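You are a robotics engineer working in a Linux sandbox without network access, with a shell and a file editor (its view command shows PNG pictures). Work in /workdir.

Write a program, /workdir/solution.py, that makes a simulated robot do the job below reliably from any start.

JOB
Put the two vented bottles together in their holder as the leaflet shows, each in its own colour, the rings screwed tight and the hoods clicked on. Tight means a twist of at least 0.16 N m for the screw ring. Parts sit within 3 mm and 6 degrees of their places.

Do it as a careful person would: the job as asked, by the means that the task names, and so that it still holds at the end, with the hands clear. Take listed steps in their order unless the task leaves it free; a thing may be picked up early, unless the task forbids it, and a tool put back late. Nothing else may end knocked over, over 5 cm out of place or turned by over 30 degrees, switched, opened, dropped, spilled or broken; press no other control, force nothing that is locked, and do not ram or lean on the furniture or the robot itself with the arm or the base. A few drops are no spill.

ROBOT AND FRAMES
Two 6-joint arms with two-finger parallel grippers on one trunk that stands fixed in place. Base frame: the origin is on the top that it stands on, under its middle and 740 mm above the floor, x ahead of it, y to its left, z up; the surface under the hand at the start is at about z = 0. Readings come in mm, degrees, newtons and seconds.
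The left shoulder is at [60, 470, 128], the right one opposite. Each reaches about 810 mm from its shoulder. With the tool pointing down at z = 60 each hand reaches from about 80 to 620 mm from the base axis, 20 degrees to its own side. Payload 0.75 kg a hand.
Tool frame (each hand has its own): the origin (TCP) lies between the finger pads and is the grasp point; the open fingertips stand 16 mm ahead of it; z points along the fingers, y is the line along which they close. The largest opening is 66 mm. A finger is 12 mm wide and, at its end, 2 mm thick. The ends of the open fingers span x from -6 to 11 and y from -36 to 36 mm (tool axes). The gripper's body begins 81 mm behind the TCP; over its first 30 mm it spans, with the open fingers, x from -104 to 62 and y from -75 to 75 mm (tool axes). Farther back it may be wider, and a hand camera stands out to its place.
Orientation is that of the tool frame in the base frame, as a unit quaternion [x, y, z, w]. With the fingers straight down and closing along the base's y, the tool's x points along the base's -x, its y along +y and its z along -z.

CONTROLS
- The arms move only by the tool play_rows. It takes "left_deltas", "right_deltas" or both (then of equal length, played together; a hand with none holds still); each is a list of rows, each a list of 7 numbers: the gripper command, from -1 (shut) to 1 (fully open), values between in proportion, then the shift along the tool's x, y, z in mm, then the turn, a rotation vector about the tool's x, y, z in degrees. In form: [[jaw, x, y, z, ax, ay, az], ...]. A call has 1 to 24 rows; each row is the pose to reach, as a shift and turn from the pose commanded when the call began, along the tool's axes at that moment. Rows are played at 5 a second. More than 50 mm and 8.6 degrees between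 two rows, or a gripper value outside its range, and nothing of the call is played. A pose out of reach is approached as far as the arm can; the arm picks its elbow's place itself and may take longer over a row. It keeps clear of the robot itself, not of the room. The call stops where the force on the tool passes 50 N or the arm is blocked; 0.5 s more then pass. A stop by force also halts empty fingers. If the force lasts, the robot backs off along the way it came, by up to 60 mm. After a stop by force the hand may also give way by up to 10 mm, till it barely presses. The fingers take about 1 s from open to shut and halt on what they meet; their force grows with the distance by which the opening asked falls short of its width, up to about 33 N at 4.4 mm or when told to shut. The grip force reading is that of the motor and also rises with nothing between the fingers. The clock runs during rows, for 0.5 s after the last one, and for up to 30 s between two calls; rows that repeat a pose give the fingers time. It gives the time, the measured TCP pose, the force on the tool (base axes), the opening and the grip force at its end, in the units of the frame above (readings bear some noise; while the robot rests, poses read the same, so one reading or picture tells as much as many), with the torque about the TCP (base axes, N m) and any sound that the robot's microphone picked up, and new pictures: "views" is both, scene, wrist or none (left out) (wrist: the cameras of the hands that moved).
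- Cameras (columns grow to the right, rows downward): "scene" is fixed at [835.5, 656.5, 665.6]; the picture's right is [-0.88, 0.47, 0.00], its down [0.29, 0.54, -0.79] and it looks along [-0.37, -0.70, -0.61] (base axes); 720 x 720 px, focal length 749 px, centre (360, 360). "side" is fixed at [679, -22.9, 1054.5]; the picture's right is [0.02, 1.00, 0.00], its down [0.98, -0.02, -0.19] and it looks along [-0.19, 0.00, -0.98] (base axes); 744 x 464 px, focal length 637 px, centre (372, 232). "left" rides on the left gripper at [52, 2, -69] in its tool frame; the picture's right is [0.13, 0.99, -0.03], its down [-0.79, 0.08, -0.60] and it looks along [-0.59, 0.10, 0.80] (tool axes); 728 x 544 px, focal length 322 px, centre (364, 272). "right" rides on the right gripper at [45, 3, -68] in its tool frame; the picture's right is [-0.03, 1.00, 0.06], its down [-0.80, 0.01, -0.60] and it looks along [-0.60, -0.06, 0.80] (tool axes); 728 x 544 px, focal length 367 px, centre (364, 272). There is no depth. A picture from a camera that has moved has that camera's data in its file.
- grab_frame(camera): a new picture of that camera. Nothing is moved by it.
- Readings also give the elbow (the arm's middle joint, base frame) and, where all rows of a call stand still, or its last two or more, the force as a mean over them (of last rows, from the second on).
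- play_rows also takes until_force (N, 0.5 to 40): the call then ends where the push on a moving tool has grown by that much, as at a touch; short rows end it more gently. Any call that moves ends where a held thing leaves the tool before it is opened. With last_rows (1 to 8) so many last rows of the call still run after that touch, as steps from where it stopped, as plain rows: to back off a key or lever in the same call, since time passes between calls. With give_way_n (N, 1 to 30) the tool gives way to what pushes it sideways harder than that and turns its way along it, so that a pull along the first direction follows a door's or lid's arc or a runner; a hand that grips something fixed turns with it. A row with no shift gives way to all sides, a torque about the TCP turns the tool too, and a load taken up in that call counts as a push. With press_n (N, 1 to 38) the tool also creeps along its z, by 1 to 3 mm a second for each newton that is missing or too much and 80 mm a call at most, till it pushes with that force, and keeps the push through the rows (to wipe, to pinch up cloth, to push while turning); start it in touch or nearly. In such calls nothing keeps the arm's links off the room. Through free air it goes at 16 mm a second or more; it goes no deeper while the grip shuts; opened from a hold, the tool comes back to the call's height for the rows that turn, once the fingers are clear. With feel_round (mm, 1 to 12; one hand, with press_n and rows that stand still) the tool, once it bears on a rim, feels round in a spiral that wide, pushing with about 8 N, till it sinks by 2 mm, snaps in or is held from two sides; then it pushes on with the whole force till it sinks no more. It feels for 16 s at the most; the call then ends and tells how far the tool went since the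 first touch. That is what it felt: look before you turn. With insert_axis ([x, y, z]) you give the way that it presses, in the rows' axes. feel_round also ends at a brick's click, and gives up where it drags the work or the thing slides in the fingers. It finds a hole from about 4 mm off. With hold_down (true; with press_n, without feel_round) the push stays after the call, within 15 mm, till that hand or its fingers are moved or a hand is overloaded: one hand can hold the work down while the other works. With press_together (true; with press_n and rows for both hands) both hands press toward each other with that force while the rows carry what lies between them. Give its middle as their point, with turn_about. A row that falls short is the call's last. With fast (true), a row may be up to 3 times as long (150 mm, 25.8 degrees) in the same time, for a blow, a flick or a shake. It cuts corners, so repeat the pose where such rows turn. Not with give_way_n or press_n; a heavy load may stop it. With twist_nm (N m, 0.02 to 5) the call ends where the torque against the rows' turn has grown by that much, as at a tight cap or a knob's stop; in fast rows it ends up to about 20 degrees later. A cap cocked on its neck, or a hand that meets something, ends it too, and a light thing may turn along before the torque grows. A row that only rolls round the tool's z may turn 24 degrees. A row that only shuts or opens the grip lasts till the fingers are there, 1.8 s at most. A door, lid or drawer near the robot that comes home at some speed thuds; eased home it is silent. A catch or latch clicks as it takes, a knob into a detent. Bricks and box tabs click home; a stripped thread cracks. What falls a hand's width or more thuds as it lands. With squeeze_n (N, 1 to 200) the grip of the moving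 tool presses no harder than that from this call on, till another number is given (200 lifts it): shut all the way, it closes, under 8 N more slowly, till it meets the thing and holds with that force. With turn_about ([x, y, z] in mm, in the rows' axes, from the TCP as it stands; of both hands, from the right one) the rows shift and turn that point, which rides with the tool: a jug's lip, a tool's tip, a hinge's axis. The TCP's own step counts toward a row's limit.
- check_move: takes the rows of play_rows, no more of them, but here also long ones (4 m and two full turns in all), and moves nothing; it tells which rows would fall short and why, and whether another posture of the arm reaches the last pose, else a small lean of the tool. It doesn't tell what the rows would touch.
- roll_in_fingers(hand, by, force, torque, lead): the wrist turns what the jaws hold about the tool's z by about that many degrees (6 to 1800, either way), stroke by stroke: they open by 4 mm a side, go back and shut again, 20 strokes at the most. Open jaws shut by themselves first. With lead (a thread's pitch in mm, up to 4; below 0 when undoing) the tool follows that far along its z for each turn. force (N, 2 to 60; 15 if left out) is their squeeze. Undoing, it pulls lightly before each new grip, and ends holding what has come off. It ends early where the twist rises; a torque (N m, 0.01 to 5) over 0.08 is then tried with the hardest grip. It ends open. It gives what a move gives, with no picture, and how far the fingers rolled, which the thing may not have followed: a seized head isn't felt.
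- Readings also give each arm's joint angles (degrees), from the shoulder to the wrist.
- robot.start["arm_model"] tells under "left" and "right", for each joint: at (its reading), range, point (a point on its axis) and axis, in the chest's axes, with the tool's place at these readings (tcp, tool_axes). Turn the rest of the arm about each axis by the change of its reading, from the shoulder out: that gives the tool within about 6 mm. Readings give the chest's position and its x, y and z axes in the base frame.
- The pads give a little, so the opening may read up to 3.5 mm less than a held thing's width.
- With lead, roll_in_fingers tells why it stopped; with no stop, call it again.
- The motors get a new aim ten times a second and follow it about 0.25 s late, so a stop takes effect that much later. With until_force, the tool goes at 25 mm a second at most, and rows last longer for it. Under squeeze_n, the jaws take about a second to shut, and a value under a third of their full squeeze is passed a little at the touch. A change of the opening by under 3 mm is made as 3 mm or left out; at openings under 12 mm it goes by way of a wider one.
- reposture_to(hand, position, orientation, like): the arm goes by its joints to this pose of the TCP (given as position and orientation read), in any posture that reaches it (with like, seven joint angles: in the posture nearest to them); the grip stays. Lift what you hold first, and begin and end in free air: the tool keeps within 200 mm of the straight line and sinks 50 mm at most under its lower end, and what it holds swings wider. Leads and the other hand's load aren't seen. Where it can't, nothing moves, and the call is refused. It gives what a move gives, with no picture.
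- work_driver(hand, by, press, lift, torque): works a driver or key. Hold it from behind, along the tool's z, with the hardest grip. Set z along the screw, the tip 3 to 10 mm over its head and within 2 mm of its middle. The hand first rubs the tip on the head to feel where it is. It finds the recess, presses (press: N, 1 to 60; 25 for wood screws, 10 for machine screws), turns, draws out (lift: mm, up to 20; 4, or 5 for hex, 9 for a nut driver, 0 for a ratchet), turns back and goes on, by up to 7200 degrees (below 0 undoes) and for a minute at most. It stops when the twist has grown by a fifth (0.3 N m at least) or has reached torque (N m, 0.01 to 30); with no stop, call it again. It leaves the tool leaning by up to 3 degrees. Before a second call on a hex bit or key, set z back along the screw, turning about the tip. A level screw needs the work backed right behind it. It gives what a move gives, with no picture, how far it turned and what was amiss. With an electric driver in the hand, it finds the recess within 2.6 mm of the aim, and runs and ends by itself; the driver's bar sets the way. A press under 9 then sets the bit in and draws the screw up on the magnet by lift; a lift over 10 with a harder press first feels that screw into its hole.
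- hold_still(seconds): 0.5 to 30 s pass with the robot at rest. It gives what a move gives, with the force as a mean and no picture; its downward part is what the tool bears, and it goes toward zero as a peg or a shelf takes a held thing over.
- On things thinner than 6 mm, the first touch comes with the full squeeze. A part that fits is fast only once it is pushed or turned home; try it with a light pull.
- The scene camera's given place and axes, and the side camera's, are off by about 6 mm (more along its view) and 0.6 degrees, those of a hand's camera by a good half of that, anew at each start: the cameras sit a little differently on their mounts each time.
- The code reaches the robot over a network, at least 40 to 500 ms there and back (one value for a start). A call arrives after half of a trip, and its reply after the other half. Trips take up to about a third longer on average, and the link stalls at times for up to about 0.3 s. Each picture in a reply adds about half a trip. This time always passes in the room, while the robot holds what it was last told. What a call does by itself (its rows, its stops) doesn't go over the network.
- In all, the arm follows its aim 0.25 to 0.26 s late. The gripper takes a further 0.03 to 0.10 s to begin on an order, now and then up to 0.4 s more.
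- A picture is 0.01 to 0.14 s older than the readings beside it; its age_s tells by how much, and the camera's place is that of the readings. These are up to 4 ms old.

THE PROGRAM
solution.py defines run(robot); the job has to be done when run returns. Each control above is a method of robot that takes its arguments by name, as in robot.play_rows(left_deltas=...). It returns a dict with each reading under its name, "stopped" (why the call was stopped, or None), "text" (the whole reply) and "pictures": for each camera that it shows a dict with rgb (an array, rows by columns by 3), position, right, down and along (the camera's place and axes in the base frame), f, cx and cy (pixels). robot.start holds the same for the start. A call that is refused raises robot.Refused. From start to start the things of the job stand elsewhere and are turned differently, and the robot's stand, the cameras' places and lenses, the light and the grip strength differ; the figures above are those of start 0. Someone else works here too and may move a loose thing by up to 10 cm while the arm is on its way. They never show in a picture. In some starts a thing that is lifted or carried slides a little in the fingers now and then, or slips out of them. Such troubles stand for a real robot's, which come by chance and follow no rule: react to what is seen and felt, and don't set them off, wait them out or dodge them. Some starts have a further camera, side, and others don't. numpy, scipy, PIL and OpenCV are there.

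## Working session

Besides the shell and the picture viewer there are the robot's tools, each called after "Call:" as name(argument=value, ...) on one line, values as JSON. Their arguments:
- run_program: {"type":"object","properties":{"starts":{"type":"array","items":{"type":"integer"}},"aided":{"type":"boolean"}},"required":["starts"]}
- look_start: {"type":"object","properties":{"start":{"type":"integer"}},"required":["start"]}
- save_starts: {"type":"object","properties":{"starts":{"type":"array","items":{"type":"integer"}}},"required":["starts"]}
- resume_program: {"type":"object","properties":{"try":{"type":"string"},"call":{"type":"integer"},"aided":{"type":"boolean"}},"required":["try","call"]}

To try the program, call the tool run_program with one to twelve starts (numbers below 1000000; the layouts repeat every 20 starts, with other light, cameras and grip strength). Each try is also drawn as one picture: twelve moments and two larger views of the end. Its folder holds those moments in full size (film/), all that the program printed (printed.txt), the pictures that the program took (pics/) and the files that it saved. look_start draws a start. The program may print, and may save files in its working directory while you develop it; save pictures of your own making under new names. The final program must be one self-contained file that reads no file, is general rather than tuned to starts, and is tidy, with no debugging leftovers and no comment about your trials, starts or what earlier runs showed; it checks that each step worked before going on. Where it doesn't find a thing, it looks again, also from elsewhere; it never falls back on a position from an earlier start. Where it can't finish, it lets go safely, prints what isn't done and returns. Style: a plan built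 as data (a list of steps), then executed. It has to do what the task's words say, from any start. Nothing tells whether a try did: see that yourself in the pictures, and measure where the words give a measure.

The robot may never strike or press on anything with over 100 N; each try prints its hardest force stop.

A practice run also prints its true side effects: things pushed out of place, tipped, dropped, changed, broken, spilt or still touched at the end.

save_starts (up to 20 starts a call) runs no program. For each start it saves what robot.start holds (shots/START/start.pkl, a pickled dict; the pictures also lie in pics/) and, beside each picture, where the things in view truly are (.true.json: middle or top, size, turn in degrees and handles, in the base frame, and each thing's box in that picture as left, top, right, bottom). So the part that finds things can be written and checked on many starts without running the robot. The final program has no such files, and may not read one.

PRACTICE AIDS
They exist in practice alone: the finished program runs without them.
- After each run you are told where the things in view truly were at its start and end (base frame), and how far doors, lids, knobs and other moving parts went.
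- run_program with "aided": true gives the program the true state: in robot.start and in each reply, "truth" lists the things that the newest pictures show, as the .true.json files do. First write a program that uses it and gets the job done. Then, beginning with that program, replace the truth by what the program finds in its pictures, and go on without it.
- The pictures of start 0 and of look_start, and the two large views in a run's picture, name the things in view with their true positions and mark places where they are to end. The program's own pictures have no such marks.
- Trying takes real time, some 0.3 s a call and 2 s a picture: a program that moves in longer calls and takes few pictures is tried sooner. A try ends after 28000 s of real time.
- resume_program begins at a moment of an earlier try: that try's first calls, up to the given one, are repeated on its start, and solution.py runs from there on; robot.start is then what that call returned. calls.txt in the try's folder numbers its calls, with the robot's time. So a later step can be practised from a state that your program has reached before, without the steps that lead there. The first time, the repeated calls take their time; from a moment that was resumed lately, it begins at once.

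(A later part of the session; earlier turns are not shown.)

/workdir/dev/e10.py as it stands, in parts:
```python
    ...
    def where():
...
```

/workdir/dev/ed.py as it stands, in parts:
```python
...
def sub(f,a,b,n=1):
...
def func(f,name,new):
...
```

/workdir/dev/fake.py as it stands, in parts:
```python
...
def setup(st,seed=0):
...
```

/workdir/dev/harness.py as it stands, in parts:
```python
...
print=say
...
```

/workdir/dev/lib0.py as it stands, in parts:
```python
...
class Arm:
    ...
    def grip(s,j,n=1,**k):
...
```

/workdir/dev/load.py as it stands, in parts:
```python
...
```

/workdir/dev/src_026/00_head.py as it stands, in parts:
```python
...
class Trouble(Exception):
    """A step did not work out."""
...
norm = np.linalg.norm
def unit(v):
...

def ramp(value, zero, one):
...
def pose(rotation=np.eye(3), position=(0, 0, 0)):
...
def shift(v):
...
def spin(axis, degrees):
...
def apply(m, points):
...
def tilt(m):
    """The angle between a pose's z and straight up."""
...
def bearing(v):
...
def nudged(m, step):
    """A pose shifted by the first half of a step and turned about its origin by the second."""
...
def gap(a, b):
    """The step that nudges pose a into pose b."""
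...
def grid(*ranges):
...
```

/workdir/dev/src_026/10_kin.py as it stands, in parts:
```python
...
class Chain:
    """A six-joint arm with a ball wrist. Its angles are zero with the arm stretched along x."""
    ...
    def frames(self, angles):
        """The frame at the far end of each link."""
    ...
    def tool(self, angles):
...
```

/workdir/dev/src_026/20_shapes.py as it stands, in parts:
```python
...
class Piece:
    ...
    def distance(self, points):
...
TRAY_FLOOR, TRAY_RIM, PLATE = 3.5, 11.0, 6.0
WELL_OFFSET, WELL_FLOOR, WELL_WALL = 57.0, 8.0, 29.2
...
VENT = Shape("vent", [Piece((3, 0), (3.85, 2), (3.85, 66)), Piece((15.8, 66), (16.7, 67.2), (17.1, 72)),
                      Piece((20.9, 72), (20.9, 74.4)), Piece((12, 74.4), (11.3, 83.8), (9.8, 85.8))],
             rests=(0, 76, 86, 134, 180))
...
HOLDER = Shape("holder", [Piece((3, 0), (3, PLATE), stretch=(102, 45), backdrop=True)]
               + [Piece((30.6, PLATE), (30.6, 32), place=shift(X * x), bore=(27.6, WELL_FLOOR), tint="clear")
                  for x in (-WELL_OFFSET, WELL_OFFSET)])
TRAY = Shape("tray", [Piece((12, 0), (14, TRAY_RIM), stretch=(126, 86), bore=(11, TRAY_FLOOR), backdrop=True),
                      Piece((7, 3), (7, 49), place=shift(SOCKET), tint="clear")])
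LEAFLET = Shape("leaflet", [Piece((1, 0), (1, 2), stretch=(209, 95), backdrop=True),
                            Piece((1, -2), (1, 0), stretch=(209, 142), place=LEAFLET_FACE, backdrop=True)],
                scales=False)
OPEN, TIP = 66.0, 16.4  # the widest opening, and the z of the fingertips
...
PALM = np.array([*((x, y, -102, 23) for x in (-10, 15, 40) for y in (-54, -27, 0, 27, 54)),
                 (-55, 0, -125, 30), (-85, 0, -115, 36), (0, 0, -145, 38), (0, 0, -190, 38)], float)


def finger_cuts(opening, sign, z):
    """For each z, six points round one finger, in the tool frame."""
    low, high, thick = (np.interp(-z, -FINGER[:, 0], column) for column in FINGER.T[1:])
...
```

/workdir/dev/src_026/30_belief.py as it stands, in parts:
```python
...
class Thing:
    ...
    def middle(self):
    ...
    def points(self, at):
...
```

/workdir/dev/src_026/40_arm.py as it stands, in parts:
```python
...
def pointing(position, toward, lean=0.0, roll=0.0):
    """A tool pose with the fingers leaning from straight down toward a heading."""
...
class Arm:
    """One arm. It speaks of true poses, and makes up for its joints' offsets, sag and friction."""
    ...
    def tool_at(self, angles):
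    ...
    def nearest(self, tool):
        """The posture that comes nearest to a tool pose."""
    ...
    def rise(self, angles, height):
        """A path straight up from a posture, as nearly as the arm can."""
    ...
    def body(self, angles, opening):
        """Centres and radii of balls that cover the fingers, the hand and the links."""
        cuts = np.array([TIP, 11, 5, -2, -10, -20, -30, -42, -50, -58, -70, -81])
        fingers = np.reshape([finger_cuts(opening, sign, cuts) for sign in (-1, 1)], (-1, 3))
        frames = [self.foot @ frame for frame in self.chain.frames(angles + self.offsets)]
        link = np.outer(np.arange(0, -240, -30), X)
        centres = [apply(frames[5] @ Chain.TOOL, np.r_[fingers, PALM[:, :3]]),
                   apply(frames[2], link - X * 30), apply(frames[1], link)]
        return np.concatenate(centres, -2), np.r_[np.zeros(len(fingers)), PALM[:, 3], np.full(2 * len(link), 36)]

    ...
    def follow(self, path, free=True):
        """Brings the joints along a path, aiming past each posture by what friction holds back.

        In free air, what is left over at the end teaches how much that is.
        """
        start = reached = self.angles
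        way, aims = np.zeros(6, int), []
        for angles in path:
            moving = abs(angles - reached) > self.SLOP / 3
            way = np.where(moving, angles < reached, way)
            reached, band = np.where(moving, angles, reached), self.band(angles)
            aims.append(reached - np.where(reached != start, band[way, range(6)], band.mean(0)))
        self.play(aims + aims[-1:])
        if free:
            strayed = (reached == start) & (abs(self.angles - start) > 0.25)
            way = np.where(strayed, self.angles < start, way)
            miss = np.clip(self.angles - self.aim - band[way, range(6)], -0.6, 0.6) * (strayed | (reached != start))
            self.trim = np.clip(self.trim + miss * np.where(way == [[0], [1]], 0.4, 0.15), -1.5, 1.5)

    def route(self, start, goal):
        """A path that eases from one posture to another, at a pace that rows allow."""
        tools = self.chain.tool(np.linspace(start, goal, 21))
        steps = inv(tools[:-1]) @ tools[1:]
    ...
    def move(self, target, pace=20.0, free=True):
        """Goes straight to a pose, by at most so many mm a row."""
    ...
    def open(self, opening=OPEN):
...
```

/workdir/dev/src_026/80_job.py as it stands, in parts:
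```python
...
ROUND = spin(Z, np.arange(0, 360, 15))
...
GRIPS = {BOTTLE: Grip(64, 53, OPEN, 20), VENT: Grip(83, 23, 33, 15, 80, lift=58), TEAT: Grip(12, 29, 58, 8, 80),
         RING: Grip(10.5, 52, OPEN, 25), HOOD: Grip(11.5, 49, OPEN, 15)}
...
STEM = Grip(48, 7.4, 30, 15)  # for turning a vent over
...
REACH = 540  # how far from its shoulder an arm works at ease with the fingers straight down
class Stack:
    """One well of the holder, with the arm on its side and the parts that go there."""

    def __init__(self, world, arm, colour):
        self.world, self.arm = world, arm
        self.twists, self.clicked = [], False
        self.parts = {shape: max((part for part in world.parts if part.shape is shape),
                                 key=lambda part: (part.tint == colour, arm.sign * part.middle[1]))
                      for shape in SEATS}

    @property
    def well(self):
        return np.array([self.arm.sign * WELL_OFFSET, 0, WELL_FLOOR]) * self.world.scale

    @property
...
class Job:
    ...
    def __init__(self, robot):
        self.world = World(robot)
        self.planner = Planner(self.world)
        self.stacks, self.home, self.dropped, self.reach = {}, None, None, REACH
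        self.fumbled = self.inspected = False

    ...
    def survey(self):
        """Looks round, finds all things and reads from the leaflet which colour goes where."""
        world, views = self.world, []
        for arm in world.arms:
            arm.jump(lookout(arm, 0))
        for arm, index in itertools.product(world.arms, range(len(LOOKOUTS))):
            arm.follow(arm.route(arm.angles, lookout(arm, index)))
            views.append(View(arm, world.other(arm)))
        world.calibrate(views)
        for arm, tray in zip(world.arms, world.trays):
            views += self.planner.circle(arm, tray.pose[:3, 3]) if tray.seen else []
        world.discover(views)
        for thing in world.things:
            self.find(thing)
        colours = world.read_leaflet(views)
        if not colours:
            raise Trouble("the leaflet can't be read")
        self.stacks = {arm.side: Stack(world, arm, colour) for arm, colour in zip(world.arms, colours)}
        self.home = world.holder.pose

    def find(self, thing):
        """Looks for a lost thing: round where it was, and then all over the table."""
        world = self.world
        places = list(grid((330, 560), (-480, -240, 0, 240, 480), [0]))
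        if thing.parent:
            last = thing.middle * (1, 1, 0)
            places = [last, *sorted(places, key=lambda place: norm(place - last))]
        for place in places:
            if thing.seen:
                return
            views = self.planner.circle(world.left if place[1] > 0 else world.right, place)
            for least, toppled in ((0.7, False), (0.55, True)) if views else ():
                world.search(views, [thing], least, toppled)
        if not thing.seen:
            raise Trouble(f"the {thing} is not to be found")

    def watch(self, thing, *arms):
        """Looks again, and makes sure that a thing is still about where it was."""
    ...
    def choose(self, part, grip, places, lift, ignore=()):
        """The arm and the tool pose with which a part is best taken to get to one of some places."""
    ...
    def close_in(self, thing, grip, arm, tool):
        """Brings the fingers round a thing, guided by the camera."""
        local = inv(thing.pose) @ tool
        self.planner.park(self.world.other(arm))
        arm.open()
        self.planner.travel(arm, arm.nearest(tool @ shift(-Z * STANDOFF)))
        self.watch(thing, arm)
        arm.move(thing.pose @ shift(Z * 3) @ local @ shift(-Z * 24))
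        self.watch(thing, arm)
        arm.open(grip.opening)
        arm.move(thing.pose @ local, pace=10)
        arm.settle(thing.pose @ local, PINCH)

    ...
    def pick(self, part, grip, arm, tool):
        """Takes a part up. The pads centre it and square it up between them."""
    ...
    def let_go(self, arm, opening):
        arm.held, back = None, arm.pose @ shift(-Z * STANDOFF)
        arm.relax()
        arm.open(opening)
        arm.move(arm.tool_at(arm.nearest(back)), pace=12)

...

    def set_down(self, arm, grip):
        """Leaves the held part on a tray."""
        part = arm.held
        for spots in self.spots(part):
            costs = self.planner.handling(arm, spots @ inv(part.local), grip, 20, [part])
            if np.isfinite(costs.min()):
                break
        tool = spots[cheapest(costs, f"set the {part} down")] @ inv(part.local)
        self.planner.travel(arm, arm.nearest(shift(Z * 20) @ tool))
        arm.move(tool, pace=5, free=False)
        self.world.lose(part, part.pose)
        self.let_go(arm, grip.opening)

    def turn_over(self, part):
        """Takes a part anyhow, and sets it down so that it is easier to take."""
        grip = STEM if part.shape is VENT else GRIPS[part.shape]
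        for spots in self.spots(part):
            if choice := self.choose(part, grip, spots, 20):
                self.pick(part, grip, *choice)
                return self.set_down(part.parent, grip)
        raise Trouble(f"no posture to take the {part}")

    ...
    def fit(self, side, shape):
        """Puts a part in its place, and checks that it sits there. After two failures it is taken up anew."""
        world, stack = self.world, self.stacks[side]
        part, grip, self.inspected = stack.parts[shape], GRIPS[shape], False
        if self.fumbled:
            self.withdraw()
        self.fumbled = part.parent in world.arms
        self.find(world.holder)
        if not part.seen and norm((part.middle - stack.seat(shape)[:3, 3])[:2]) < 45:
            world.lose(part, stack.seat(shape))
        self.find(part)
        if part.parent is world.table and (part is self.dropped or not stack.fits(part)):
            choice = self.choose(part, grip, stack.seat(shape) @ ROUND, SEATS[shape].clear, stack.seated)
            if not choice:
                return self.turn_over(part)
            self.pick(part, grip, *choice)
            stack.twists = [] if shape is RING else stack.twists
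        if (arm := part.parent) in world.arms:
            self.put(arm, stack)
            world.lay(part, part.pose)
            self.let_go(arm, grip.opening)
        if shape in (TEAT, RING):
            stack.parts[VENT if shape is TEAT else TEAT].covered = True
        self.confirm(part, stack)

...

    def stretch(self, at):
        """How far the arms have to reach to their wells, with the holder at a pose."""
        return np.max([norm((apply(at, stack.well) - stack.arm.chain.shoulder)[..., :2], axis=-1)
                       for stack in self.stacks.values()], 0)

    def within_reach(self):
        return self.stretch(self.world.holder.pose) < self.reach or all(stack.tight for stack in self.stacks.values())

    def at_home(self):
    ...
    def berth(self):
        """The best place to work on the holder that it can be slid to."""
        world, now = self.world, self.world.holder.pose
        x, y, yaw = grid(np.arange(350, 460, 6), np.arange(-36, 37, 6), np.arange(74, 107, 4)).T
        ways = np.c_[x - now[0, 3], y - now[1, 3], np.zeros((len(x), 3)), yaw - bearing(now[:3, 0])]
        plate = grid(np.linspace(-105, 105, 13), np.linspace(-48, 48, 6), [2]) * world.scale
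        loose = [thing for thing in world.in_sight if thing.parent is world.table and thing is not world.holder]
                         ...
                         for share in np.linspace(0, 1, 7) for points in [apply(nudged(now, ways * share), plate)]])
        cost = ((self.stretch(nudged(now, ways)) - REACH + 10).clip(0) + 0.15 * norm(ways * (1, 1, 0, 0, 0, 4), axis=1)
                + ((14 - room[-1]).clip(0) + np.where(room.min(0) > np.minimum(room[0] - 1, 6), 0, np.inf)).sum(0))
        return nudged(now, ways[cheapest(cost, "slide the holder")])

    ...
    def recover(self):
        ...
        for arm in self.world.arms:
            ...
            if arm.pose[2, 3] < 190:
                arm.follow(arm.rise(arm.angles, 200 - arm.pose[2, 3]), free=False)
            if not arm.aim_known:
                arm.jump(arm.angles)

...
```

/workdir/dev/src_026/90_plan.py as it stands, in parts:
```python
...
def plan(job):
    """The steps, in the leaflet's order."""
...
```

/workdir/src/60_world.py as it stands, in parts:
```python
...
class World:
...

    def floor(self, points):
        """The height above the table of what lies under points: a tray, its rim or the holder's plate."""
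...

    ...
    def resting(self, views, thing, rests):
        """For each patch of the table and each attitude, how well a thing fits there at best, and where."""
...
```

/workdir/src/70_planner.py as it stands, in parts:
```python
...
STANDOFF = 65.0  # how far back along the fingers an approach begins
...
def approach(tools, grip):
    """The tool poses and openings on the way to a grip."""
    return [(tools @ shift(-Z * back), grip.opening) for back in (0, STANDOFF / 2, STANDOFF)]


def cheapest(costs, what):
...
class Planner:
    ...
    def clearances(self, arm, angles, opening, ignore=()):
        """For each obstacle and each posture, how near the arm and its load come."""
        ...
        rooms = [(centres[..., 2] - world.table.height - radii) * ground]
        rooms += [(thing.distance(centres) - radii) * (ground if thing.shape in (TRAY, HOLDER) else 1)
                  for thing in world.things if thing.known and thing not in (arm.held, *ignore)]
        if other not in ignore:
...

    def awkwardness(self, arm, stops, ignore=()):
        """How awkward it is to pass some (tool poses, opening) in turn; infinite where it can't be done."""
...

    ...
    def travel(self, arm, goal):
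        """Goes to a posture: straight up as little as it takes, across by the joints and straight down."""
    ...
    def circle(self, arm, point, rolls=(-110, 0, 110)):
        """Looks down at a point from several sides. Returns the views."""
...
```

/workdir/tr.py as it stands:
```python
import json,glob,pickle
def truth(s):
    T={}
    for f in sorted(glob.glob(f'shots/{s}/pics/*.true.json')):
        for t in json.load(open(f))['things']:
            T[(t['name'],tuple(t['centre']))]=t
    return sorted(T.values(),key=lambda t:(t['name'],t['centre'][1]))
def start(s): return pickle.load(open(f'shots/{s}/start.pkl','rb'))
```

```bash
cd /workdir/dev && python3 - <<'EOF'
from ed import *
sub('40_arm',"""        link = np.outer(np.arange(0, -240, -30), X)
        centres = [apply(frames[5] @ Chain.TOOL, np.r_[fingers, PALM[:, :3]]),
                   apply(frames[2], link - X * 30), apply(frames[1], link)]
        return np.concatenate(centres, -2), np.r_[np.zeros(len(fingers)), PALM[:, 3], np.full(2 * len(link), 36)]""",
"""        centres = [apply(frames[5] @ Chain.TOOL, np.r_[fingers, PALM[:, :3]]),
                   apply(frames[2], FOREARM[:, :3]), apply(frames[1], UPPER_ARM[:, :3])]
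        return np.concatenate(centres, -2), np.r_[np.zeros(len(fingers)), PALM[:, 3], FOREARM[:, 3], UPPER_ARM[:, 3]]""")
sub('20_shapes',"""(0, 0, -190, 38)], float)
""","""(0, 0, -190, 38)], float)
# The same for the links, from their far ends. They are wide at the elbow.
FOREARM = np.array([(x, y * ramp(x, -100, -270), 0, 32) for x in range(-300, 0, 30) for y in (-26, 0, 26)])
UPPER_ARM = grid(range(-180, 1, 30), (-26, 0, 26), [0], [32])
""")
EOF
cat fake.py
```

```text
"planner-only dry run on the saved layouts: no vision, ideal arms"
from load import *
sys.path.insert(0,'/workdir'); import tr,re
class Fake:
    class Refused(Exception): pass
    def __init__(s,st):
        s.start=tr.start(st); s.r={k:v for k,v in s.start.items() if k!='pictures'}; s.r['text']=''; s.r['stopped']=None; s.rows=s.calls=0
        s.ch={a:Chain(s.start['arm_model'][a],np.array(s.start['chest position'])) for a in('left','right')}
        s.cmd={a:s.ch[a].tool(s.ch[a].from_reading(s.r[a+'_joint angles'])) for a in s.ch}
    def set(s,a,T):
        s.cmd[a]=T; q=s.ch[a].solve(T); assert norm(gap(s.ch[a].tool(q),T))<1.5,'reach'; assert (q>s.ch[a].low).all() and (q<s.ch[a].high).all(),('limits',q)
        arm=s.w.left if a=='left' else s.w.right; b=arm.band(q)-arm.trim; q=np.clip(arm.angles,q+b[0],q+b[1]); T=s.ch[a].tool(q); s.calls+=1
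        s.r=dict(s.r); s.r[a+'_position']=T[:3,3]; s.r[a+'_orientation']=Rotation.from_matrix(T[:3,:3]).as_quat(); s.r[a+'_joint angles']=s.ch[a].to_reading(q); s.r[a+'_ft_torque']=[0,0,.3*(arm.opening==0)]; return s.r
    def reposture_to(s,hand,position,orientation,like): return s.set(hand,pose(Rotation.from_quat(orientation).as_matrix(),position))
    def play_rows(s,**k):
        for a in s.ch:
            if a+'_deltas' not in k: continue
            R=np.array(k[a+'_deltas']); P=np.r_[[np.eye(4)],pose(rot(R[:,4:]),R[:,1:4])]; d=inv(P[:-1])@P[1:]; s.rows+=len(R); assert len(R)<=24
            assert norm(d[:,:3,3],axis=1).max()<50; rv=rotvec(d); assert ((norm(rv,axis=1)<8.6)|((norm(rv[:,:2],axis=1)<.01)&(abs(rv[:,2])<24))).all(),rv
            s.set(a,s.cmd[a]@P[-1]); s.r[a+'_width']=(R[-1,0]+1)*33 if R[-1,0]>-1 else s.width
        return s.r
def setup(st,seed=0):
    rng=np.random.default_rng(st+100*seed); r=Fake(st); job=Job(r); w=r.w=job.world; T=tr.truth(st); r.looks=0
    tray=[t for t in T if 'tray' in t['name']][0]; sc=tray['size'][0]/280; w.belief.value[w.scale_block]=sc-.98; z0=w.belief.value[w.table.block[0]]=tray['centre'][2]-24.5*sc; w.belief.mean=w.belief.value.copy()
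    for name in ('tray','holder','leaflet','bottle','vent','teat','ring','hood'):
        ts=sorted((t for t in T if NAME.get(t['name'])==name),key=lambda t:-t['centre'][1]); xs=[x for x in w.things if x.shape.name==name]
        if len(ts)!=len(xs): return None
        if name!='tray' and rng.random()<.5: xs=xs[::-1]
        for t,x in zip(ts,xs):
            yaw=t['yaw'] if name=='tray' else t['yaw']%180 if not x.shape.round else rng.random()*360
            at=shift(t['centre'])@spin(Z,yaw)@spin(Y,t['tilt'])@shift(-x.shape.middle*x.scale)
            if t['tilt']>30: at[2,3]+=z0-x.points(at)[:,2].min()+min(3.5,w.floor(x.points(at)[-1:])[0])
            w.lay(x,at)
    def look(*arms): r.looks+=len(arms); [setattr(x,'evidence',Evidence(1,1)) for x in w.things]; return []
    w.look=look
    def search(views,things,*a,**k):
        for x in things: x.seen=True
    w.search=search; circle=job.planner.circle; job.planner.circle=lambda *a,**k:circle(*a,**k) or [0]
    ci=job.close_in
    def close_in(thing,grip,arm,tool): r.width=grip.width*sc; ci(thing,grip,arm,tool); r.notes.append('%s:%s%.0f'%(thing.shape.name[:3],arm.side[0],180-tilt(tool)))
    job.close_in=close_in; r.notes=[]; lg=job.let_go
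    def let_go(arm,*a): r.notes[-1]+='>%.0f'%(180-tilt(arm.pose)); arm.heard='snap'*(arm.opening==14); return lg(arm,*a)
    job.let_go=let_go
    for a in w.arms: a.jump(lookout(a,-1))
    job.stacks={a.side:Stack(w,a,c) for a,c in zip(w.arms,COLOURS[::-1])}
    job.confirm=lambda p,s:p.attach(s.base(p.shape),s.seat(p.shape),np.ones(6)); job.home=w.holder.pose; sl=job.slide
    def slide(homeward):
        sl(homeward); r.notes[-1]+='H'*homeward
    job.slide=slide
    return r,job
if __name__=='__main__':
    out=sys.stdout; sys.stdout=open(os.devnull,'w'); pr=lambda *a:print(*a,file=out,flush=True); Arm.push=lambda *a:0
    for st in map(int,sys.argv[2:]):
        o=setup(st,int(sys.argv[1]))
        if not o: pr(st,'incomplete truth'); continue
        r,job=o; t=time.time(); h0=job.world.holder.pose
        for s in plan(job):
            try:
                for k in range(4):
                    if not s.done(): s.act()
            except Trouble as e:
                r.notes.append('FAIL[%s]'%e)
                for a in job.world.arms:
                    if a.held: a.held.seen=False; a.held=None
        pr(st,'%.0fs rob%.0fs c%d l%d'%(time.time()-t,r.rows/5+r.calls*.9,r.calls,r.looks),'slid %.0f->%.0f'%(norm(gap(h0,job.world.holder.pose)[:3]),job.stretch(job.world.holder.pose)),*[n for n in r.notes if 'FAIL' in n or 'H' in n or max(map(int,re.findall(r'\d+',n)))>35])
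```

```bash
cd /workdir/dev && python3 - <<'EOF'
from ed import *
sub('/workdir/dev/fake.py',"""        for s in plan(job):
            try:""","""        rooms=[]
        def follow(a,path,free=True):
            c,rad=a.body(np.array(path),66); rooms.append(((job.world.leaflet.distance(c)-rad).min(),s.text.replace('the ','')[:14].replace(' ','_'),a.tool_at(path[-1])[2,3])); FOLLOW(a,path,free)
        Arm.follow=follow
        for s in plan(job):
            try:""")
sub('/workdir/dev/fake.py',"Arm.push=lambda *a:0","Arm.push=lambda *a:0; FOLLOW=Arm.follow")
sub('/workdir/dev/fake.py',"""'slid %.0f->%.0f'%(norm(gap(h0,job.world.holder.pose)[:3]),job.stretch(job.world.holder.pose)),""","""'reach %.0f'%job.reach,'room %.0f %s z%.0f'%min(rooms),'scr %.0f'%min([x[0] for x in rooms if 'screw' in x[1] and x[2]<140]+[99]),""")
EOF
(python3 fake.py 0 $(seq 0 9) > /tmp/a.txt & python3 fake.py 0 $(seq 10 19) > /tmp/b.txt; wait; cat /tmp/a.txt /tmp/b.txt | cut -c1-230)
```

```text
Traceback (most recent call last):
Traceback (most recent call last):
  File "/workdir/dev/fake.py", line 54, in <module>
    o=setup(st,int(sys.argv[1]))
  File "/workdir/dev/fake.py", line 23, in setup
    rng=np.random.default_rng(st+100*seed); r=Fake(st); job=Job(r); w=r.w=job.world; T=tr.truth(st); r.looks=0
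                                              ~~~~^^^^
  File "/workdir/dev/fake.py", line 7, in __init__
    s.start=tr.start(st); s.r={k:v for k,v in s.start.items() if k!='pictures'}; s.r['text']=''; s.r['stopped']=None; s.rows=s.calls=0
            ~~~~~~~~^^^^
  File "/workdir/tr.py", line 8, in start
    def start(s): return pickle.load(open(f'shots/{s}/start.pkl','rb'))
                                     ~~~~^^^^^^^^^^^^^^^^^^^^^^^^^^^^^
  File "/workdir/dev/fake.py", line 54, in <module>
    o=setup(st,int(sys.argv[1]))
  File "/workdir/dev/fake.py", line 23, in setup
    rng=np.random.default_rng(st+100*seed); r=Fake(st); job=Job(r); w=r.w=job.world; T=tr.truth(st); r.looks=0
                                              ~~~~^^^^
  File "/workdir/dev/fake.py", line 7, in __init__
    s.start=tr.start(st); s.r={k:v for k,v in s.start.items() if k!='pictures'}; s.r['text']=''; s.r['stopped']=None; s.rows=s.calls=0
            ~~~~~~~~^^^^
FileNotFoundError: [Errno 2] No such file or directory: 'shots/0/start.pkl'
  File "/workdir/tr.py", line 8, in start
    def start(s): return pickle.load(open(f'shots/{s}/start.pkl','rb'))
                                     ~~~~^^^^^^^^^^^^^^^^^^^^^^^^^^^^^
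FileNotFoundError: [Errno 2] No such file or directory: 'shots/10/start.pkl'
```

```bash
cd /workdir && cat > dev/dry.sh <<'EOF'
#!/bin/bash
# dry.sh SEED : planner dry run on all 20 layouts
cd /workdir; python3 dev/fake.py $1 $(seq 0 9) > /tmp/a.txt 2>&1 & python3 dev/fake.py $1 $(seq 10 19) > /tmp/b.txt 2>&1; wait; cat /tmp/a.txt /tmp/b.txt | cut -c1-${2:-200}
EOF
chmod +x dev/dry.sh; dev/dry.sh 0 230
```

```text
0 7s rob516s c224 l110 reach 540 room 3 screw_left_rin z188 scr 9 hoo:l40>39
1 9s rob523s c233 l114 reach 546 room 32 bring_holder_w z89 scr 38
2 9s rob555s c241 l118 reach 546 room 17 fit_right_ring z173 scr 29 ven:l33>39 hol:l60>60H
3 10s rob594s c255 l118 reach 546 room 10 fit_left_bottl z74 scr 25 ven:l16>69 hol:r60>60H
4 9s rob563s c243 l118 reach 546 room -1 fit_left_bottl z79 scr 25 hol:l60>60H
5 incomplete truth
6 9s rob587s c251 l118 reach 546 room 14 fit_left_ring z113 scr 17 ven:l30>60 hol:r60>60H
7 11s rob638s c270 l123 reach 546 room 1 fit_left_bottl z72 scr 8 ven:l4>54 ven:l16>59 hol:r60>60H
8 9s rob573s c244 l118 reach 546 room 25 fit_left_hood z166 scr 38 ven:l16>59 hol:r60>60H
9 8s rob568s c243 l118 reach 551 room 7 fit_left_bottl z76 scr 14 hol:r60>60H
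10 9s rob569s c244 l118 reach 546 room 13 fit_left_bottl z72 scr 33 ven:l37>40 hol:l60>60H
11 8s rob538s c237 l114 reach 546 room 8 fit_left_bottl z77 scr 20 ven:l47>50
12 incomplete truth
13 9s rob590s c252 l118 reach 553 room 6 fit_right_bott z74 scr 26 ven:l12>69 hol:r60>60H
14 incomplete truth
15 9s rob557s c241 l118 reach 546 room 13 bring_holder_w z90 scr 21 ven:l21>60 hol:r60>60H
16 9s rob570s c245 l118 reach 546 room 19 fit_left_ring z115 scr 27 hol:l60>60H
17 9s rob579s c250 l118 reach 546 room 8 fit_left_teat z180 scr 19 hol:l60>60H
18 9s rob581s c251 l118 reach 546 room 15 fit_right_hood z187 scr 27 ven:l31>59 hol:l60>60H
19 9s rob591s c250 l118 reach 546 room 7 fit_right_bott z73 scr 26 ven:l22>69 hol:r60>60H
```

```bash
cd /workdir/dev && python3 - <<'EOF'
from ed import *
sub('70_planner','''    def awkwardness(self''','''    def elbow_room(self, arm, tools):
        """How near the arm comes to the leaflet at each tool pose, if that is at all near."""
        centres, radii = arm.body(arm.nearest(tools), OPEN)
        return (self.world.leaflet.distance(centres) - radii).min(-1).clip(max=12)

    def aloft(self, arm, tool):
        """The posture for a tool pose in free air. It leans outward if that keeps the elbow off the leaflet."""
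        outward = np.r_[0, 0, 0, unit(np.cross(tool[:3, 3] - arm.chain.shoulder, Z))]
        tools = nudged(tool, np.outer((0, 4, 8, 12, 16), outward))
        return arm.nearest(tools[self.elbow_room(arm, tools).argmax() if self.world.leaflet.known else 0])

    def awkwardness(self''')
sub('70_planner','''    return [(tools @ shift(-Z * back), grip.opening) for back in (0, STANDOFF / 2, STANDOFF)]''',
'''    stops = (0, grip.opening), (STANDOFF / 2, grip.opening), (STANDOFF, OPEN)
    return [(tools @ shift(-Z * back), opening) for back, opening in stops]''')
sub('80_job','''        self.planner.travel(arm, arm.nearest(tool @ shift(-Z * STANDOFF)))
        self.watch(thing, arm)
        arm.move(thing.pose @ shift(Z * 3) @ local @ shift(-Z * 24))
''','''        self.planner.travel(arm, self.planner.aloft(arm, tool @ shift(-Z * STANDOFF)))
        self.watch(thing, arm)
        near = thing.pose @ shift(Z * 3) @ local @ shift(-Z * 24)
        if self.planner.clearances(arm, arm.nearest(near[None]), OPEN, [thing, self.world.leaflet]).min() < 8:
            arm.open(grip.opening)
        arm.move(near)
''')
sub('80_job','arm.move(arm.tool_at(arm.nearest(back)), pace=12)','arm.move(arm.tool_at(self.planner.aloft(arm, back)), pace=12)')
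sub('80_job','''                arm.follow(arm.rise(arm.angles, 200 - arm.pose[2, 3]), free=False)
''','''                arm.move(arm.tool_at(self.planner.aloft(arm, shift(Z * (200 - arm.pose[2, 3])) @ arm.pose)), free=False)
''')
sub('80_job','''        cost = ((self.stretch(nudged(now, ways)) - REACH + 10).clip(0) + 0.15 * norm(ways * (1, 1, 0, 0, 0, 4), axis=1)
                + ((14 - room[-1]).clip(0) + np.where(room.min(0) > np.minimum(room[0] - 1, 6), 0, np.inf)).sum(0))
        return nudged(now, ways[cheapest(cost, "slide the holder")])''','''        cost = ((self.stretch(nudged(now, ways)) - REACH + 10).clip(0) + 0.15 * norm(ways * (1, 1, 0, 0, 0, 4), axis=1)
                + ((14 - room[-1]).clip(0) + np.where(room.min(0) > np.minimum(room[0] - 1, 6), 0, np.inf)).sum(0))
        return nudged(now, ways[cheapest(cost, "slide the holder")])''')
func('80_job','stretch','''    def stretch(self, at):
        """How far the arms have to reach to their rings with the holder at a pose; more, if the leaflet is in the way."""
        reaches = []
        for stack in self.stacks.values():
            ring, shoulder = apply(at, stack.well + Z * 115), stack.arm.chain.shoulder
            room = self.planner.elbow_room(stack.arm, pointing(ring, bearing(ring - shoulder)))
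            reaches.append(np.maximum(norm((ring - shoulder)[..., :2], axis=-1), REACH + 26 - 3 * room))
        return np.max(reaches, 0)''')
sub('40_arm','''-1.5, 1.5)

''','''-1.5, 1.5)
            if norm(gap(self.pose, self.tool_at(path[-1]))[:3]) > 20:
                raise Trouble(f"the {self.side} arm is blocked")

''')
EOF
cd ..; sed -i 's/\$(seq 0 9)/0 1 2 3 4 25 6 7 8 9/; s/\$(seq 10 19)/10 11 32 13 34 15 16 17 18 19/' dev/dry.sh; dev/dry.sh 1 230
```

```text
0 7s rob516s c223 l110 reach 540 room 9 screw_left_rin z150 scr 9 hoo:l40>39
1 9s rob546s c238 l114 reach 546 room 30 fit_right_bott z68 scr 38
2 9s rob564s c244 l118 reach 546 room 17 fit_right_ring z173 scr 29 ven:l15>69 hol:l60>60H
3 9s rob583s c248 l118 reach 546 room 16 fit_right_hood z195 scr 25 ven:l36>50 hol:r60>60H
4 8s rob554s c244 l118 reach 546 room 15 fit_right_ring z125 scr 26 hol:l60>60H
25 incomplete truth
6 9s rob573s c245 l118 reach 546 room 15 fit_right_bott z68 scr 17 ven:l6>80 hol:r60>60H
7 12s rob635s c268 l123 reach 546 room 0 fit_left_bottl z72 scr 10 ven:l12>54 ven:l16>59 hol:l60>60H
8 9s rob590s c250 l118 reach 546 room 14 fit_right_ring z111 scr 38 ven:l16>59 hol:r60>60H
9 8s rob571s c247 l118 reach 551 room 7 fit_left_bottl z76 scr 14 hol:r60>60H
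10 9s rob556s c241 l118 reach 546 room 13 fit_left_bottl z73 scr 33 ven:l3>80 hol:l60>60H
11 8s rob539s c238 l114 reach 546 room 8 fit_left_bottl z77 scr 20 ven:l6>70
32 incomplete truth
13 9s rob570s c246 l118 reach 553 room 14 bring_holder_w z27 scr 26 ven:l19>69 hol:r60>60H
34 7s rob565s c240 l118 reach 556 room 3 bring_holder_w z30 scr 5 bot:l60>59 ven:l21>59 hol:r60>60H
15 8s rob567s c242 l118 reach 546 room 5 fit_left_bottl z71 scr 20 ven:l38>39 hol:r60>60H
16 9s rob549s c240 l118 reach 546 room 10 fit_left_bottl z72 scr 28 hol:l60>60H
17 9s rob566s c245 l118 reach 546 room 10 fit_right_bott z69 scr 19 hol:l60>60H
18 9s rob575s c248 l118 reach 546 room 16 bring_holder_w z31 scr 27 ven:l37>49 hol:l60>60H
19 11s rob658s c275 l123 reach 546 room 10 bring_holder_w z27 scr 26 ven:l16>60 hol:r60>60H
```

```bash
cd /workdir/dev && python3 - <<'EOF'
from ed import *
func('80_job','spots','''    def spots(self, part, between=False):
        """Poses in which to leave a part, for each tilt from the best on.

        They are on the roomiest spot of each tray, or else before the holder, where both arms reach.
        """
        world = self.world
        others = cKDTree(np.concatenate([thing.points(thing.pose)[:, :2] for thing in world.in_sight if thing is not part]))
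        floor = grid(np.arange(-80, 81, 10), np.arange(-45, 46, 10), [TRAY_FLOOR]) * part.scale
        areas = ([apply(world.holder.pose, grid(np.arange(-40, 41, 10), [-105], [0]))] if between
                 else [apply(tray.pose, floor) for tray in world.trays])
        spots = [points[others.query(points[:, :2])[0].argmax()] for points in areas]
        return [np.concatenate([shift(spot) @ ROUND @ part.shape.resting(rest, part.scale) @ spin(Z, turn)
                                for spot in spots for turn in (0, 180)])
                for rest in ((76, 45, 20) if part.shape is VENT else (0, 35, 90))]''')
sub('80_job','''    def set_down(self, arm, grip):
        """Leaves the held part on a tray."""
        part = arm.held
        for spots in self.spots(part):
''','''    def set_down(self, arm, grip, between=False):
        """Leaves the held part on a free spot."""
        part = arm.held
        for spots in self.spots(part, between):
''')
func('80_job','turn_over','''    def rearrange(self, part):
        """Takes a part anyhow, and sets it down so that it is easier to take: first on a tray, then between the arms."""
        grip = STEM if part.shape is VENT and tilt(part.pose) > 20 else GRIPS[part.shape]
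        between = abs(part.middle[1]) > 90 and (tilt(part.pose) < 20 or part is self.rearranged)
        self.rearranged = None if between else part
        for spots in self.spots(part, between):
            if choice := self.choose(part, grip, spots, 20):
                self.pick(part, grip, *choice)
                return self.set_down(part.parent, grip, between)
        raise Trouble(f"no posture to take the {part}")''')
sub('80_job','return self.turn_over(part)','return self.rearrange(part)')
sub('80_job','''        self.stacks, self.home, self.dropped, self.reach = {}, None, None, REACH
''','''        self.stacks, self.reach = {}, REACH
        self.home = self.dropped = self.rearranged = None
''')
sub('70_planner','''        rooms += [(thing.distance(centres) - radii) * (ground if thing.shape in (TRAY, HOLDER) else 1)
''','''        rooms += [(thing.distance(centres) - radii) * {TRAY: ground, HOLDER: ground, LEAFLET: 0.4}.get(thing.shape, 1)
''')
EOF
cd ..; dev/dry.sh 1 230
```

```text
0 11s rob514s c223 l110 reach 540 room 9 screw_left_rin z150 scr 9 hoo:l40>39
1 14s rob539s c237 l114 reach 546 room 30 fit_right_bott z68 scr 38
2 13s rob560s c243 l118 reach 546 room 17 fit_left_bottl z66 scr 29 ven:l15>69 hol:l60>60H
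3 14s rob567s c244 l118 reach 546 room 24 screw_right_ri z180 scr 25 ven:l36>50 hol:r60>60H
4 12s rob549s c241 l118 reach 546 room 14 bring_holder_w z31 scr 25 hol:l60>60H
25 incomplete truth
6 14s rob568s c243 l118 reach 546 room 17 screw_right_ri z111 scr 17 ven:l6>80 hol:r60>60H
7 17s rob633s c267 l123 reach 546 room 10 screw_right_ri z110 scr 10 bot:r40>38 ven:l12>54 ven:l16>59 hol:l60>60H
8 15s rob581s c248 l118 reach 546 room 24 fit_left_bottl z68 scr 38 ven:l16>59 hol:r60>60H
9 13s rob572s c246 l118 reach 551 room 7 fit_left_bottl z76 scr 14 hol:r60>60H
10 13s rob564s c242 l118 reach 546 room 13 fit_left_bottl z73 scr 33 ven:l3>80 hol:l60>60H
11 12s rob528s c234 l114 reach 546 room 9 fit_left_bottl z77 scr 20 ven:l6>69
32 incomplete truth
13 13s rob560s c243 l118 reach 553 room 17 fit_left_teat z250 scr 26 ven:l19>69 hol:r60>60H
34 12s rob561s c243 l118 reach 556 room 3 fit_right_bott z74 scr 5 bot:l60>59 ven:l29>49 hoo:r40>39 hol:r60>60H
15 12s rob564s c244 l118 reach 546 room 17 fit_left_bottl z71 scr 21 ven:l38>39 hol:r60>60H
16 13s rob547s c238 l118 reach 546 room 10 fit_left_bottl z72 scr 27 hol:l60>60H
17 14s rob562s c241 l118 reach 546 room 14 fit_right_bott z69 scr 22 hol:l60>60H
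18 14s rob568s c246 l118 reach 546 room 18 fit_right_ring z127 scr 27 ven:l37>49 hol:l60>60H
19 17s rob650s c274 l123 reach 546 room 12 fit_left_bottl z74 scr 26 ven:l16>60 hol:r60>60H
```

```bash
cd /workdir/dev && python3 - <<'EOF'
from ed import *
sub('70_planner','''{TRAY: ground, HOLDER: ground, LEAFLET: 0.4}.get(thing.shape, 1)''','''(ground if thing.shape in (TRAY, HOLDER) else 1)''')
EOF
cd ..; python3 - <<'EOF'
import tr,numpy as np
for s in list(range(20)):
    T=tr.truth(s)+tr.truth(s+20); g=lambda n:sorted({(t['centre'][1],t['centre'][0],t['yaw']) for t in T if n in t['name']})
    f=lambda e:'(%4d %4d %3d)'%(e[1],e[0],e[2]%180)
    print(s,'leaf',f(g('leaf')[0]),'hold',f(g('holder')[0]),'trays',f(g('tray')[0]),f(g('tray')[-1]))
EOF
```

```text
0 leaf ( 185   54  89) hold ( 401   -3  92) trays ( 460 -300  95) ( 411  283  92)
1 leaf ( 164    1  95) hold ( 381  -38  97) trays ( 478 -331 103) ( 355  255  97)
2 leaf ( 200  -31  94) hold ( 428   -8  84) trays ( 449 -320  77) ( 477  273  84)
3 leaf ( 194  -55  90) hold ( 409  -42  86) trays ( 458 -352  98) ( 456  243  84)
4 leaf ( 209   47 101) hold ( 429   20  95) trays ( 523 -268  87) ( 434  313  97)
5 leaf ( 264  -14  92) hold ( 530  -80  72) trays ( 503 -361  85) ( 504 -361  85)
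6 leaf ( 182  -92  81) hold ( 413  -51  86) trays ( 441 -361  96) ( 451  232  86)
7 leaf ( 184 -120  90) hold ( 405  -65  92) trays ( 455 -376  85) ( 414  221  92)
8 leaf ( 193  -27  84) hold ( 414  -69  85) trays ( 410 -355  85) ( 499  230  75)
9 leaf ( 252  -62  96) hold ( 477  -16  96) trays ( 573 -291  95) ( 466  270 108)
10 leaf ( 216   17 100) hold ( 444   -7  93) trays ( 526 -292 103) ( 449  279  93)
11 leaf ( 189  -50  89) hold ( 411    8  91) trays ( 465 -300  85) ( 427  293  91)
12 leaf ( 230   23  97) hold ( 491  -38 107) trays ( 439  252  94) ( 439  252  94)
13 leaf ( 231  -45  85) hold ( 453  -45  86) trays ( 451 -331  86) ( 548  228  92)
14 leaf ( 264    6  81) hold ( 502    1  80) trays ( 506 -339  80) ( 515  265  86)
15 leaf ( 211  -63  99) hold ( 480  -60 107) trays ( 491 -370 102) ( 446  242  88)
16 leaf ( 214   10 104) hold ( 443  -13  95) trays ( 488 -295  95) ( 437  273  95)
17 leaf ( 211   88  90) hold ( 429   56  96) trays ( 515 -224  90) ( 439  335  98)
18 leaf ( 194   55  98) hold ( 424   52  93) trays ( 481 -284  90) ( 426  324  93)
19 leaf ( 192 -106  88) hold ( 437  -59  91) trays ( 468 -369  97) ( 429  221  91)
```

```bash
cd /workdir/dev && python3 - <<'EOF'
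from ed import *
sub('/workdir/dev/fake.py',"""    for name in ('tray','holder','leaflet','bottle'""","""    ts=sorted((np.array(t['centre'])*(1,1,0) for t in T if 'tray' in t['name']),key=lambda c:c[1])
    if seed>=10 and len(ts)==2:
        yaw=rng.uniform(-9,9); mid=(rng.uniform(415,530),rng.uniform(-85,70),0); dy=yaw+90-bearing(ts[1]-ts[0]); G=shift(mid)@spin(Z,dy)@shift(-(ts[0]+ts[1])/2)
        T=[dict(t,centre=apply(G,np.array(t['centre'])),yaw=t['yaw']+dy) for t in T]; r.tag='(%.0f %.0f %.0f)'%(*mid[:2],yaw)
    for name in ('tray','holder','leaflet','bottle'""")
sub('/workdir/dev/fake.py',"pr(st,'%.0fs rob%.0fs c%d l%d'%(time.time()-t,r.rows/5+r.calls*.9,r.calls,r.looks),","pr(st,getattr(r,'tag',''),'c%d'%r.calls,")
EOF
cd ..; dev/dry.sh 10 250; dev/dry.sh 11 250
```

```text
0 (484 -12 0) c248 reach 546 room 14 screw_left_rin z188 scr 16 hol:r60>60H
1 (417 -56 2) c229 reach 546 room 9 fit_left_bottl z67 scr 28
2 (456 31 -2) c243 reach 546 room 11 fit_left_bottl z67 scr 38 ven:l13>59 hol:l60>60H
3 (445 -8 -6) c227 reach 540 room 27 screw_left_rin z180 scr 30 ven:l6>80
4 (430 -64 -9) c244 reach 546 room 10 fit_right_bott z78 scr 21 hol:r60>60H
25 incomplete truth
6 (484 -39 -3) c248 reach 546 room 11 fit_left_hood z127 scr 16 ven:l22>69 hol:r60>60H
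7 (509 15 -8) c271 reach 554 room -1 fit_right_bott z68 scr 7 ven:l4>54 ven:l6>70 hol:r60>60H
8 (509 -51 -6) c241 reach 549 room 6 fit_left_bottl z69 scr 20 ven:l21>59 hol:r60>60H
9 (453 -77 -8) c243 reach 551 room 6 fit_right_bott z72 scr 20 hol:r60>60H
10 (477 57 -7) c252 reach 549 room 4 bring_holder_w z27 scr 8 bot:l40>38 ven:l3>79 hol:r60>60H
11 (480 -52 -4) c245 reach 546 room 2 bring_holder_w z32 scr 11 ven:l16>59 hol:r60>60H
32 incomplete truth
13 (424 19 5) c239 reach 546 room 15 screw_right_ri z183 scr 21 ven:l26>59
34 (434 -73 9) c243 reach 546 room 22 bring_holder_w z30 scr 38 ven:l16>59 hol:r60>60H
15 (485 14 -3) c243 reach 546 room 9 bring_holder_w z29 scr 15 ven:l38>40 hol:l60>60H
16 (466 -30 -5) c247 reach 546 room 10 fit_left_ring z115 scr 26 hol:r60>60H
17 (509 66 8) c241 reach 546 room -1 bring_holder_w z26 scr 11 hol:l60>60H
18 (467 50 2) c243 reach 546 room 10 bring_holder_w z32 scr 13 bot:l40>38 ven:l22>70 hol:l60>60H
19 (461 -13 -5) c265 reach 546 room 10 fit_right_bott z74 scr 33 ven:l16>60 hol:r60>60H
0 (441 28 -6) c239 reach 546 room 8 fit_right_bott z79 scr 12 hol:r60>60H
1 (423 41 7) c242 reach 546 room 11 screw_left_rin z106 scr 11 bot:l40>38 hol:r60>60H
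2 (421 42 1) c250 reach 546 room 26 fit_left_teat z250 scr 38 ven:l19>60 hol:l60>60H
3 (501 5 -5) c245 reach 546 room 8 fit_right_bott z74 scr 15 ven:l16>69 hol:r60>60H
4 (416 17 -8) c236 reach 546 room 11 screw_left_rin z120 scr 11
25 incomplete truth
6 (519 -57 5) c244 reach 573 room 1 screw_right_ri z108 scr 1 bot:r40>38 ven:l16>79 hol:l60>60H
7 (473 -59 4) c266 reach 546 room 2 fit_left_bottl z72 scr 10 ven:l12>54 ven:l16>59 hol:r60>60H
8 (485 -55 -1) c244 reach 546 room 8 fit_right_bott z68 scr 26 ven:l26>49 hol:r60>60H
9 (440 -80 -1) c201 reach 540 room 2 fit_right_ring z120 scr 38 FAIL[no posture to slide the holder] bot:l40>38 rin:l50>49 FAIL[the left arm does not reach] hoo:l50>49
10 (479 -4 -0) c243 reach 546 room 11 fit_right_bott z72 scr 14 ven:l16>70 hol:l60>60H
11 (491 -10 6) c252 reach 546 room 4 fit_left_bottl z77 scr 15 ven:l38>39 hol:l60>60H
32 incomplete truth
13 (421 54 9) c234 reach 546 room 21 fit_left_bottl z73 scr 27 ven:l22>60
34 (455 -74 0) c242 reach 550 room 18 screw_left_rin z186 scr 22 ven:l6>69 hol:r60>60H
15 (490 -32 -5) c250 reach 546 room 10 fit_right_bott z71 scr 22 ven:l21>60 hol:l60>60H
16 (483 -2 8) c241 reach 548 room 5 fit_left_bottl z71 scr 15 bot:r40>39 hol:l60>60H
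17 (499 -52 3) c242 reach 555 room 11 screw_left_rin z137 scr 11 hol:r60>60H
18 (514 -84 -2) c226 reach 592 room 1 fit_right_bott z74 scr 33 bot:l40>38 ven:l22>69 rin:l40>39 FAIL[the left arm does not reach] hol:r60>60H
19 (502 56 4) c247 reach 552 room 7 bring_holder_w z27 scr 29 ven:l31>80 hol:l60>60H
```

```bash
cd /workdir/dev && python3 - <<'EOF'
from ed import *
sub('80_job','''    """One well of the holder, with the arm on its side and the parts that go there."""

    def __init__(self, world, arm, colour):
        self.world, self.arm = world, arm
''','''    """One well of the holder, with the parts that go there."""

    def __init__(self, world, sign, colour):
        self.world, self.sign = world, sign
''')
sub('80_job','(part.tint == colour, arm.sign * part.middle[1])','(part.tint == colour, sign * part.middle[1])')
sub('80_job','''        return np.array([self.arm.sign * WELL_OFFSET, 0, WELL_FLOOR]) * self.world.scale
''','''        return np.array([self.sign * WELL_OFFSET, 0, WELL_FLOOR]) * self.world.scale

    @property
    def arm(self):
        return self.world.arm_near(apply(self.world.holder.pose, self.well))
''')
sub('80_job','Stack(world, arm, colour)','Stack(world, arm.sign, colour)')
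sub('80_job','self.planner.circle(world.left if place[1] > 0 else world.right, place)','self.planner.circle(world.arm_near(place), place)')
sub('60_world','''    def floor(self''','''    def arm_near(self, point):
        return self.left if point[1] > 0 else self.right

    def floor(self''')
func('80_job','stretch','''    def stretch(self, at):
        """How far an arm has to reach for the rings with the holder at a pose; more, if the leaflet is in its way."""

        def reach(arm, ring):
            way = ring - arm.chain.shoulder
            room = self.planner.elbow_room(arm, pointing(ring, bearing(way)))
            return np.maximum(norm(way[..., :2], axis=-1), REACH + 26 - 3 * room)

        rings = [apply(at, stack.well + Z * 115) for stack in self.stacks.values()]
        return np.min([[reach(arm, ring) for ring in rings] for arm in self.world.arms], 0).max(0)''')
sub('80_job','grid(np.arange(350, 460, 6), np.arange(-36, 37, 6), np.arange(74, 107, 4))','grid(np.arange(330, 470, 6), np.arange(-120, 121, 8), np.arange(74, 107, 4))')
sub('/workdir/dev/fake.py','Stack(w,a,c)','Stack(w,a.sign,c)')
EOF
cd ..; time python3 dev/fake.py 11 9 18 6; python3 dev/fake.py 0 34 9 13 7
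```

```text
9 (440 -80 -1) c240 reach 546 room 10 fit_right_ring z120 scr 12 bot:l40>38 rin:l50>49 hoo:l50>49
18 (514 -84 -2) c120 reach 552 room -27 screw_right_ri z49 scr -27 bot:l70>70 ven:l22>69 FAIL[no posture to take the teal ring] FAIL[the right arm does not reach] FAIL[no clear way for the right arm] FAIL[no clear way for the right arm] FAIL[no clear way for the right arm] FAIL[no clear way for the right arm] FAIL[no clear way for the right arm] FAIL[no posture to press the orange hood] FAIL[no clear way for the right arm] FAIL[no clear way for the right arm]
6 (519 -57 5) c242 reach 570 room 1 screw_right_ri z108 scr 1 bot:r40>38 ven:l16>79 hol:l60>60H
34  c243 reach 555 room 1 bring_holder_w z30 scr 9 ven:l15>79 hol:r60>60H
9  c244 reach 549 room 4 fit_left_bottl z76 scr 16 hol:r60>60H
13  c253 reach 550 room 9 fit_right_bott z74 scr 30 ven:l12>69 hol:r60>60H
7  c271 reach 546 room 4 fit_left_bottl z72 scr 14 ven:l4>54 ven:l16>59 hol:l60>60H
real	0m38.677s
user	0m37.459s
sys	0m1.008s
```

```bash
cd /workdir/dev && python3 - <<'EOF'
from ed import *
sub('80_job','''        areas = ([apply(world.holder.pose, grid(np.arange(-40, 41, 10), [-105], [0]))] if between
                 else [apply(tray.pose, floor) for tray in world.trays])
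''','''        middle = grid([world.holder.middle[0] + 105], (-20, 0, 20), [world.table.height])
        areas = [middle] if between else [apply(tray.pose, floor) for tray in world.trays]
''')
EOF
cd ..; python3 dev/fake.py 11 18 | cut -c1-300; dev/dry.sh 12 250 | grep -E "FAIL|room -|room [0-2] |reach 5[6-9]"; dev/dry.sh 13 250 | grep -E "FAIL|room -|room [0-2] |reach 5[6-9]"
```

```text
18 (514 -84 -2) c274 reach 552 room 4 fit_left_teat z131 scr 8 bot:r40>40 ven:l22>69 rin:r50>50 hoo:l40>39 hol:r60>60H
2 (455 -75 -8) c236 reach 546 room 13 screw_left_rin z104 scr 13 ven:l3>69 hoo:l50 FAIL[the left arm is blocked] FAIL[the teal hood has moved] hol:r50>50H
6 (517 13 -6) c264 reach 554 room 0 fit_right_bott z68 scr 13 bot:l50>49 ven:l37>44 ven:l6>70 hol:r60>60H
11 (517 -66 -1) c246 reach 570 room -1 screw_right_ri z146 scr -0 bot:r40>38 ven:l44>80 hol:r60>60H
16 (512 37 -7) c212 reach 585 room -6 screw_left_rin z141 scr -5 bot:l40>38 FAIL[the right arm does not reach] hol:r60>60H
1 (513 -56 -8) c295 reach 559 room 1 fit_left_teat z111 scr 6 FAIL[no posture to take the teal bottle] ven:r30>46 ven:r57>56 FAIL[no posture to take the blue vent] tea:r40>40 tea:r40>40 tea:r40>40 tea:r40>40 FAIL[the right arm does not reach] FAIL[no
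4 (521 33 -5) c240 reach 569 room 1 fit_right_bott z79 scr 5 hol:r60>60H
9 (512 -50 -6) c242 reach 560 room 5 screw_left_rin z147 scr 6 hol:r60>60H
```

```bash
cd /workdir; cat > dev/f2.py <<'EOF'
import sys; sys.path.insert(0,'/workdir/dev')
from fake import *
Arm.push=lambda *a:0
for seed,st in ((12,2),(12,16),(13,1)):
    r,job=setup(st,seed); w=job.world; P=lambda x:(x.pose[:2,3].round(),round(bearing(x.pose[:3,0])))
    print('--',seed,st,'leaf',P(w.leaflet),'hold',P(w.holder),'trays',*map(P,w.trays))
    try:
        for s in plan(job):
            for k in range(4):
                if not s.done(): s.act()
    except Trouble as e:
        print(s.text,'holder',P(w.holder),job.reach,[f'{f.name}:{f.lineno}' for f in traceback.extract_tb(e.__traceback__)][1:],w.left.angles.round(),w.right.angles.round())
        tb=e.__traceback__
        while tb.tb_next: tb=tb.tb_next
        L=tb.tb_frame.f_locals
        if 'path' in L: print(np.array(L['path'])[-1].round())
        if 'spots' in L: print(L['spots'][0][:3,3],L['part'].middle)
EOF
python3 dev/f2.py
```

```text
-- 12 2 leaf (array([192.0, -58.0]), 89) hold (array([421.0, -57.0]), 79) trays (array([497.0, 218.0]), 79) (array([ 412.0, -369.0]), 72)
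fit the right hood holder (array([ 378.0, -104.0]), 82) 546 ['fit:300', 'put:324', 'travel:105', 'follow:165'] [-62.0 -36.0  42.0  -8.0  36.0  10.0] [ 22.0 -77.0  72.0  -0.0  95.0 -63.0]
[-62.0 -37.0  41.0  -7.0  36.0  10.0]
-- 12 16 leaf (array([274.0, 111.0]), 91) hold (array([493.0,  39.0]), 82) trays (array([549.0, 319.0]), 82) (array([ 475.0, -246.0]), 82)
screw the right ring tight holder (array([438.0,  24.0]), 90) 585.4170998177603 ['tighten:354', 'close_in:44', 'close_in:202', 'move:179'] [-22.0 -77.0  72.0   0.0  95.0  63.0] [  49.0  -29.0   11.0   -0.0  108.0 -160.0]
[  49.0  -25.0   10.0   -0.0  105.0 -160.0]
-- 13 1 leaf (array([290.0,  68.0]), 75) hold (array([480.0, -43.0]), 77) trays (array([557.0, 240.0]), 77) (array([ 469.0, -352.0]), 83)
fit the right bottle holder (array([ 414.0, -104.0]), 82) 559.03219064827 ['fit:296', 'rearrange:278'] [-23.0 -76.0  72.0  -0.0  94.0  62.0] [ 22.0 -77.0  73.0   0.0  94.0 -63.0]
[472.9  20.0  18.1] [543.1 311.7  42.6]
```

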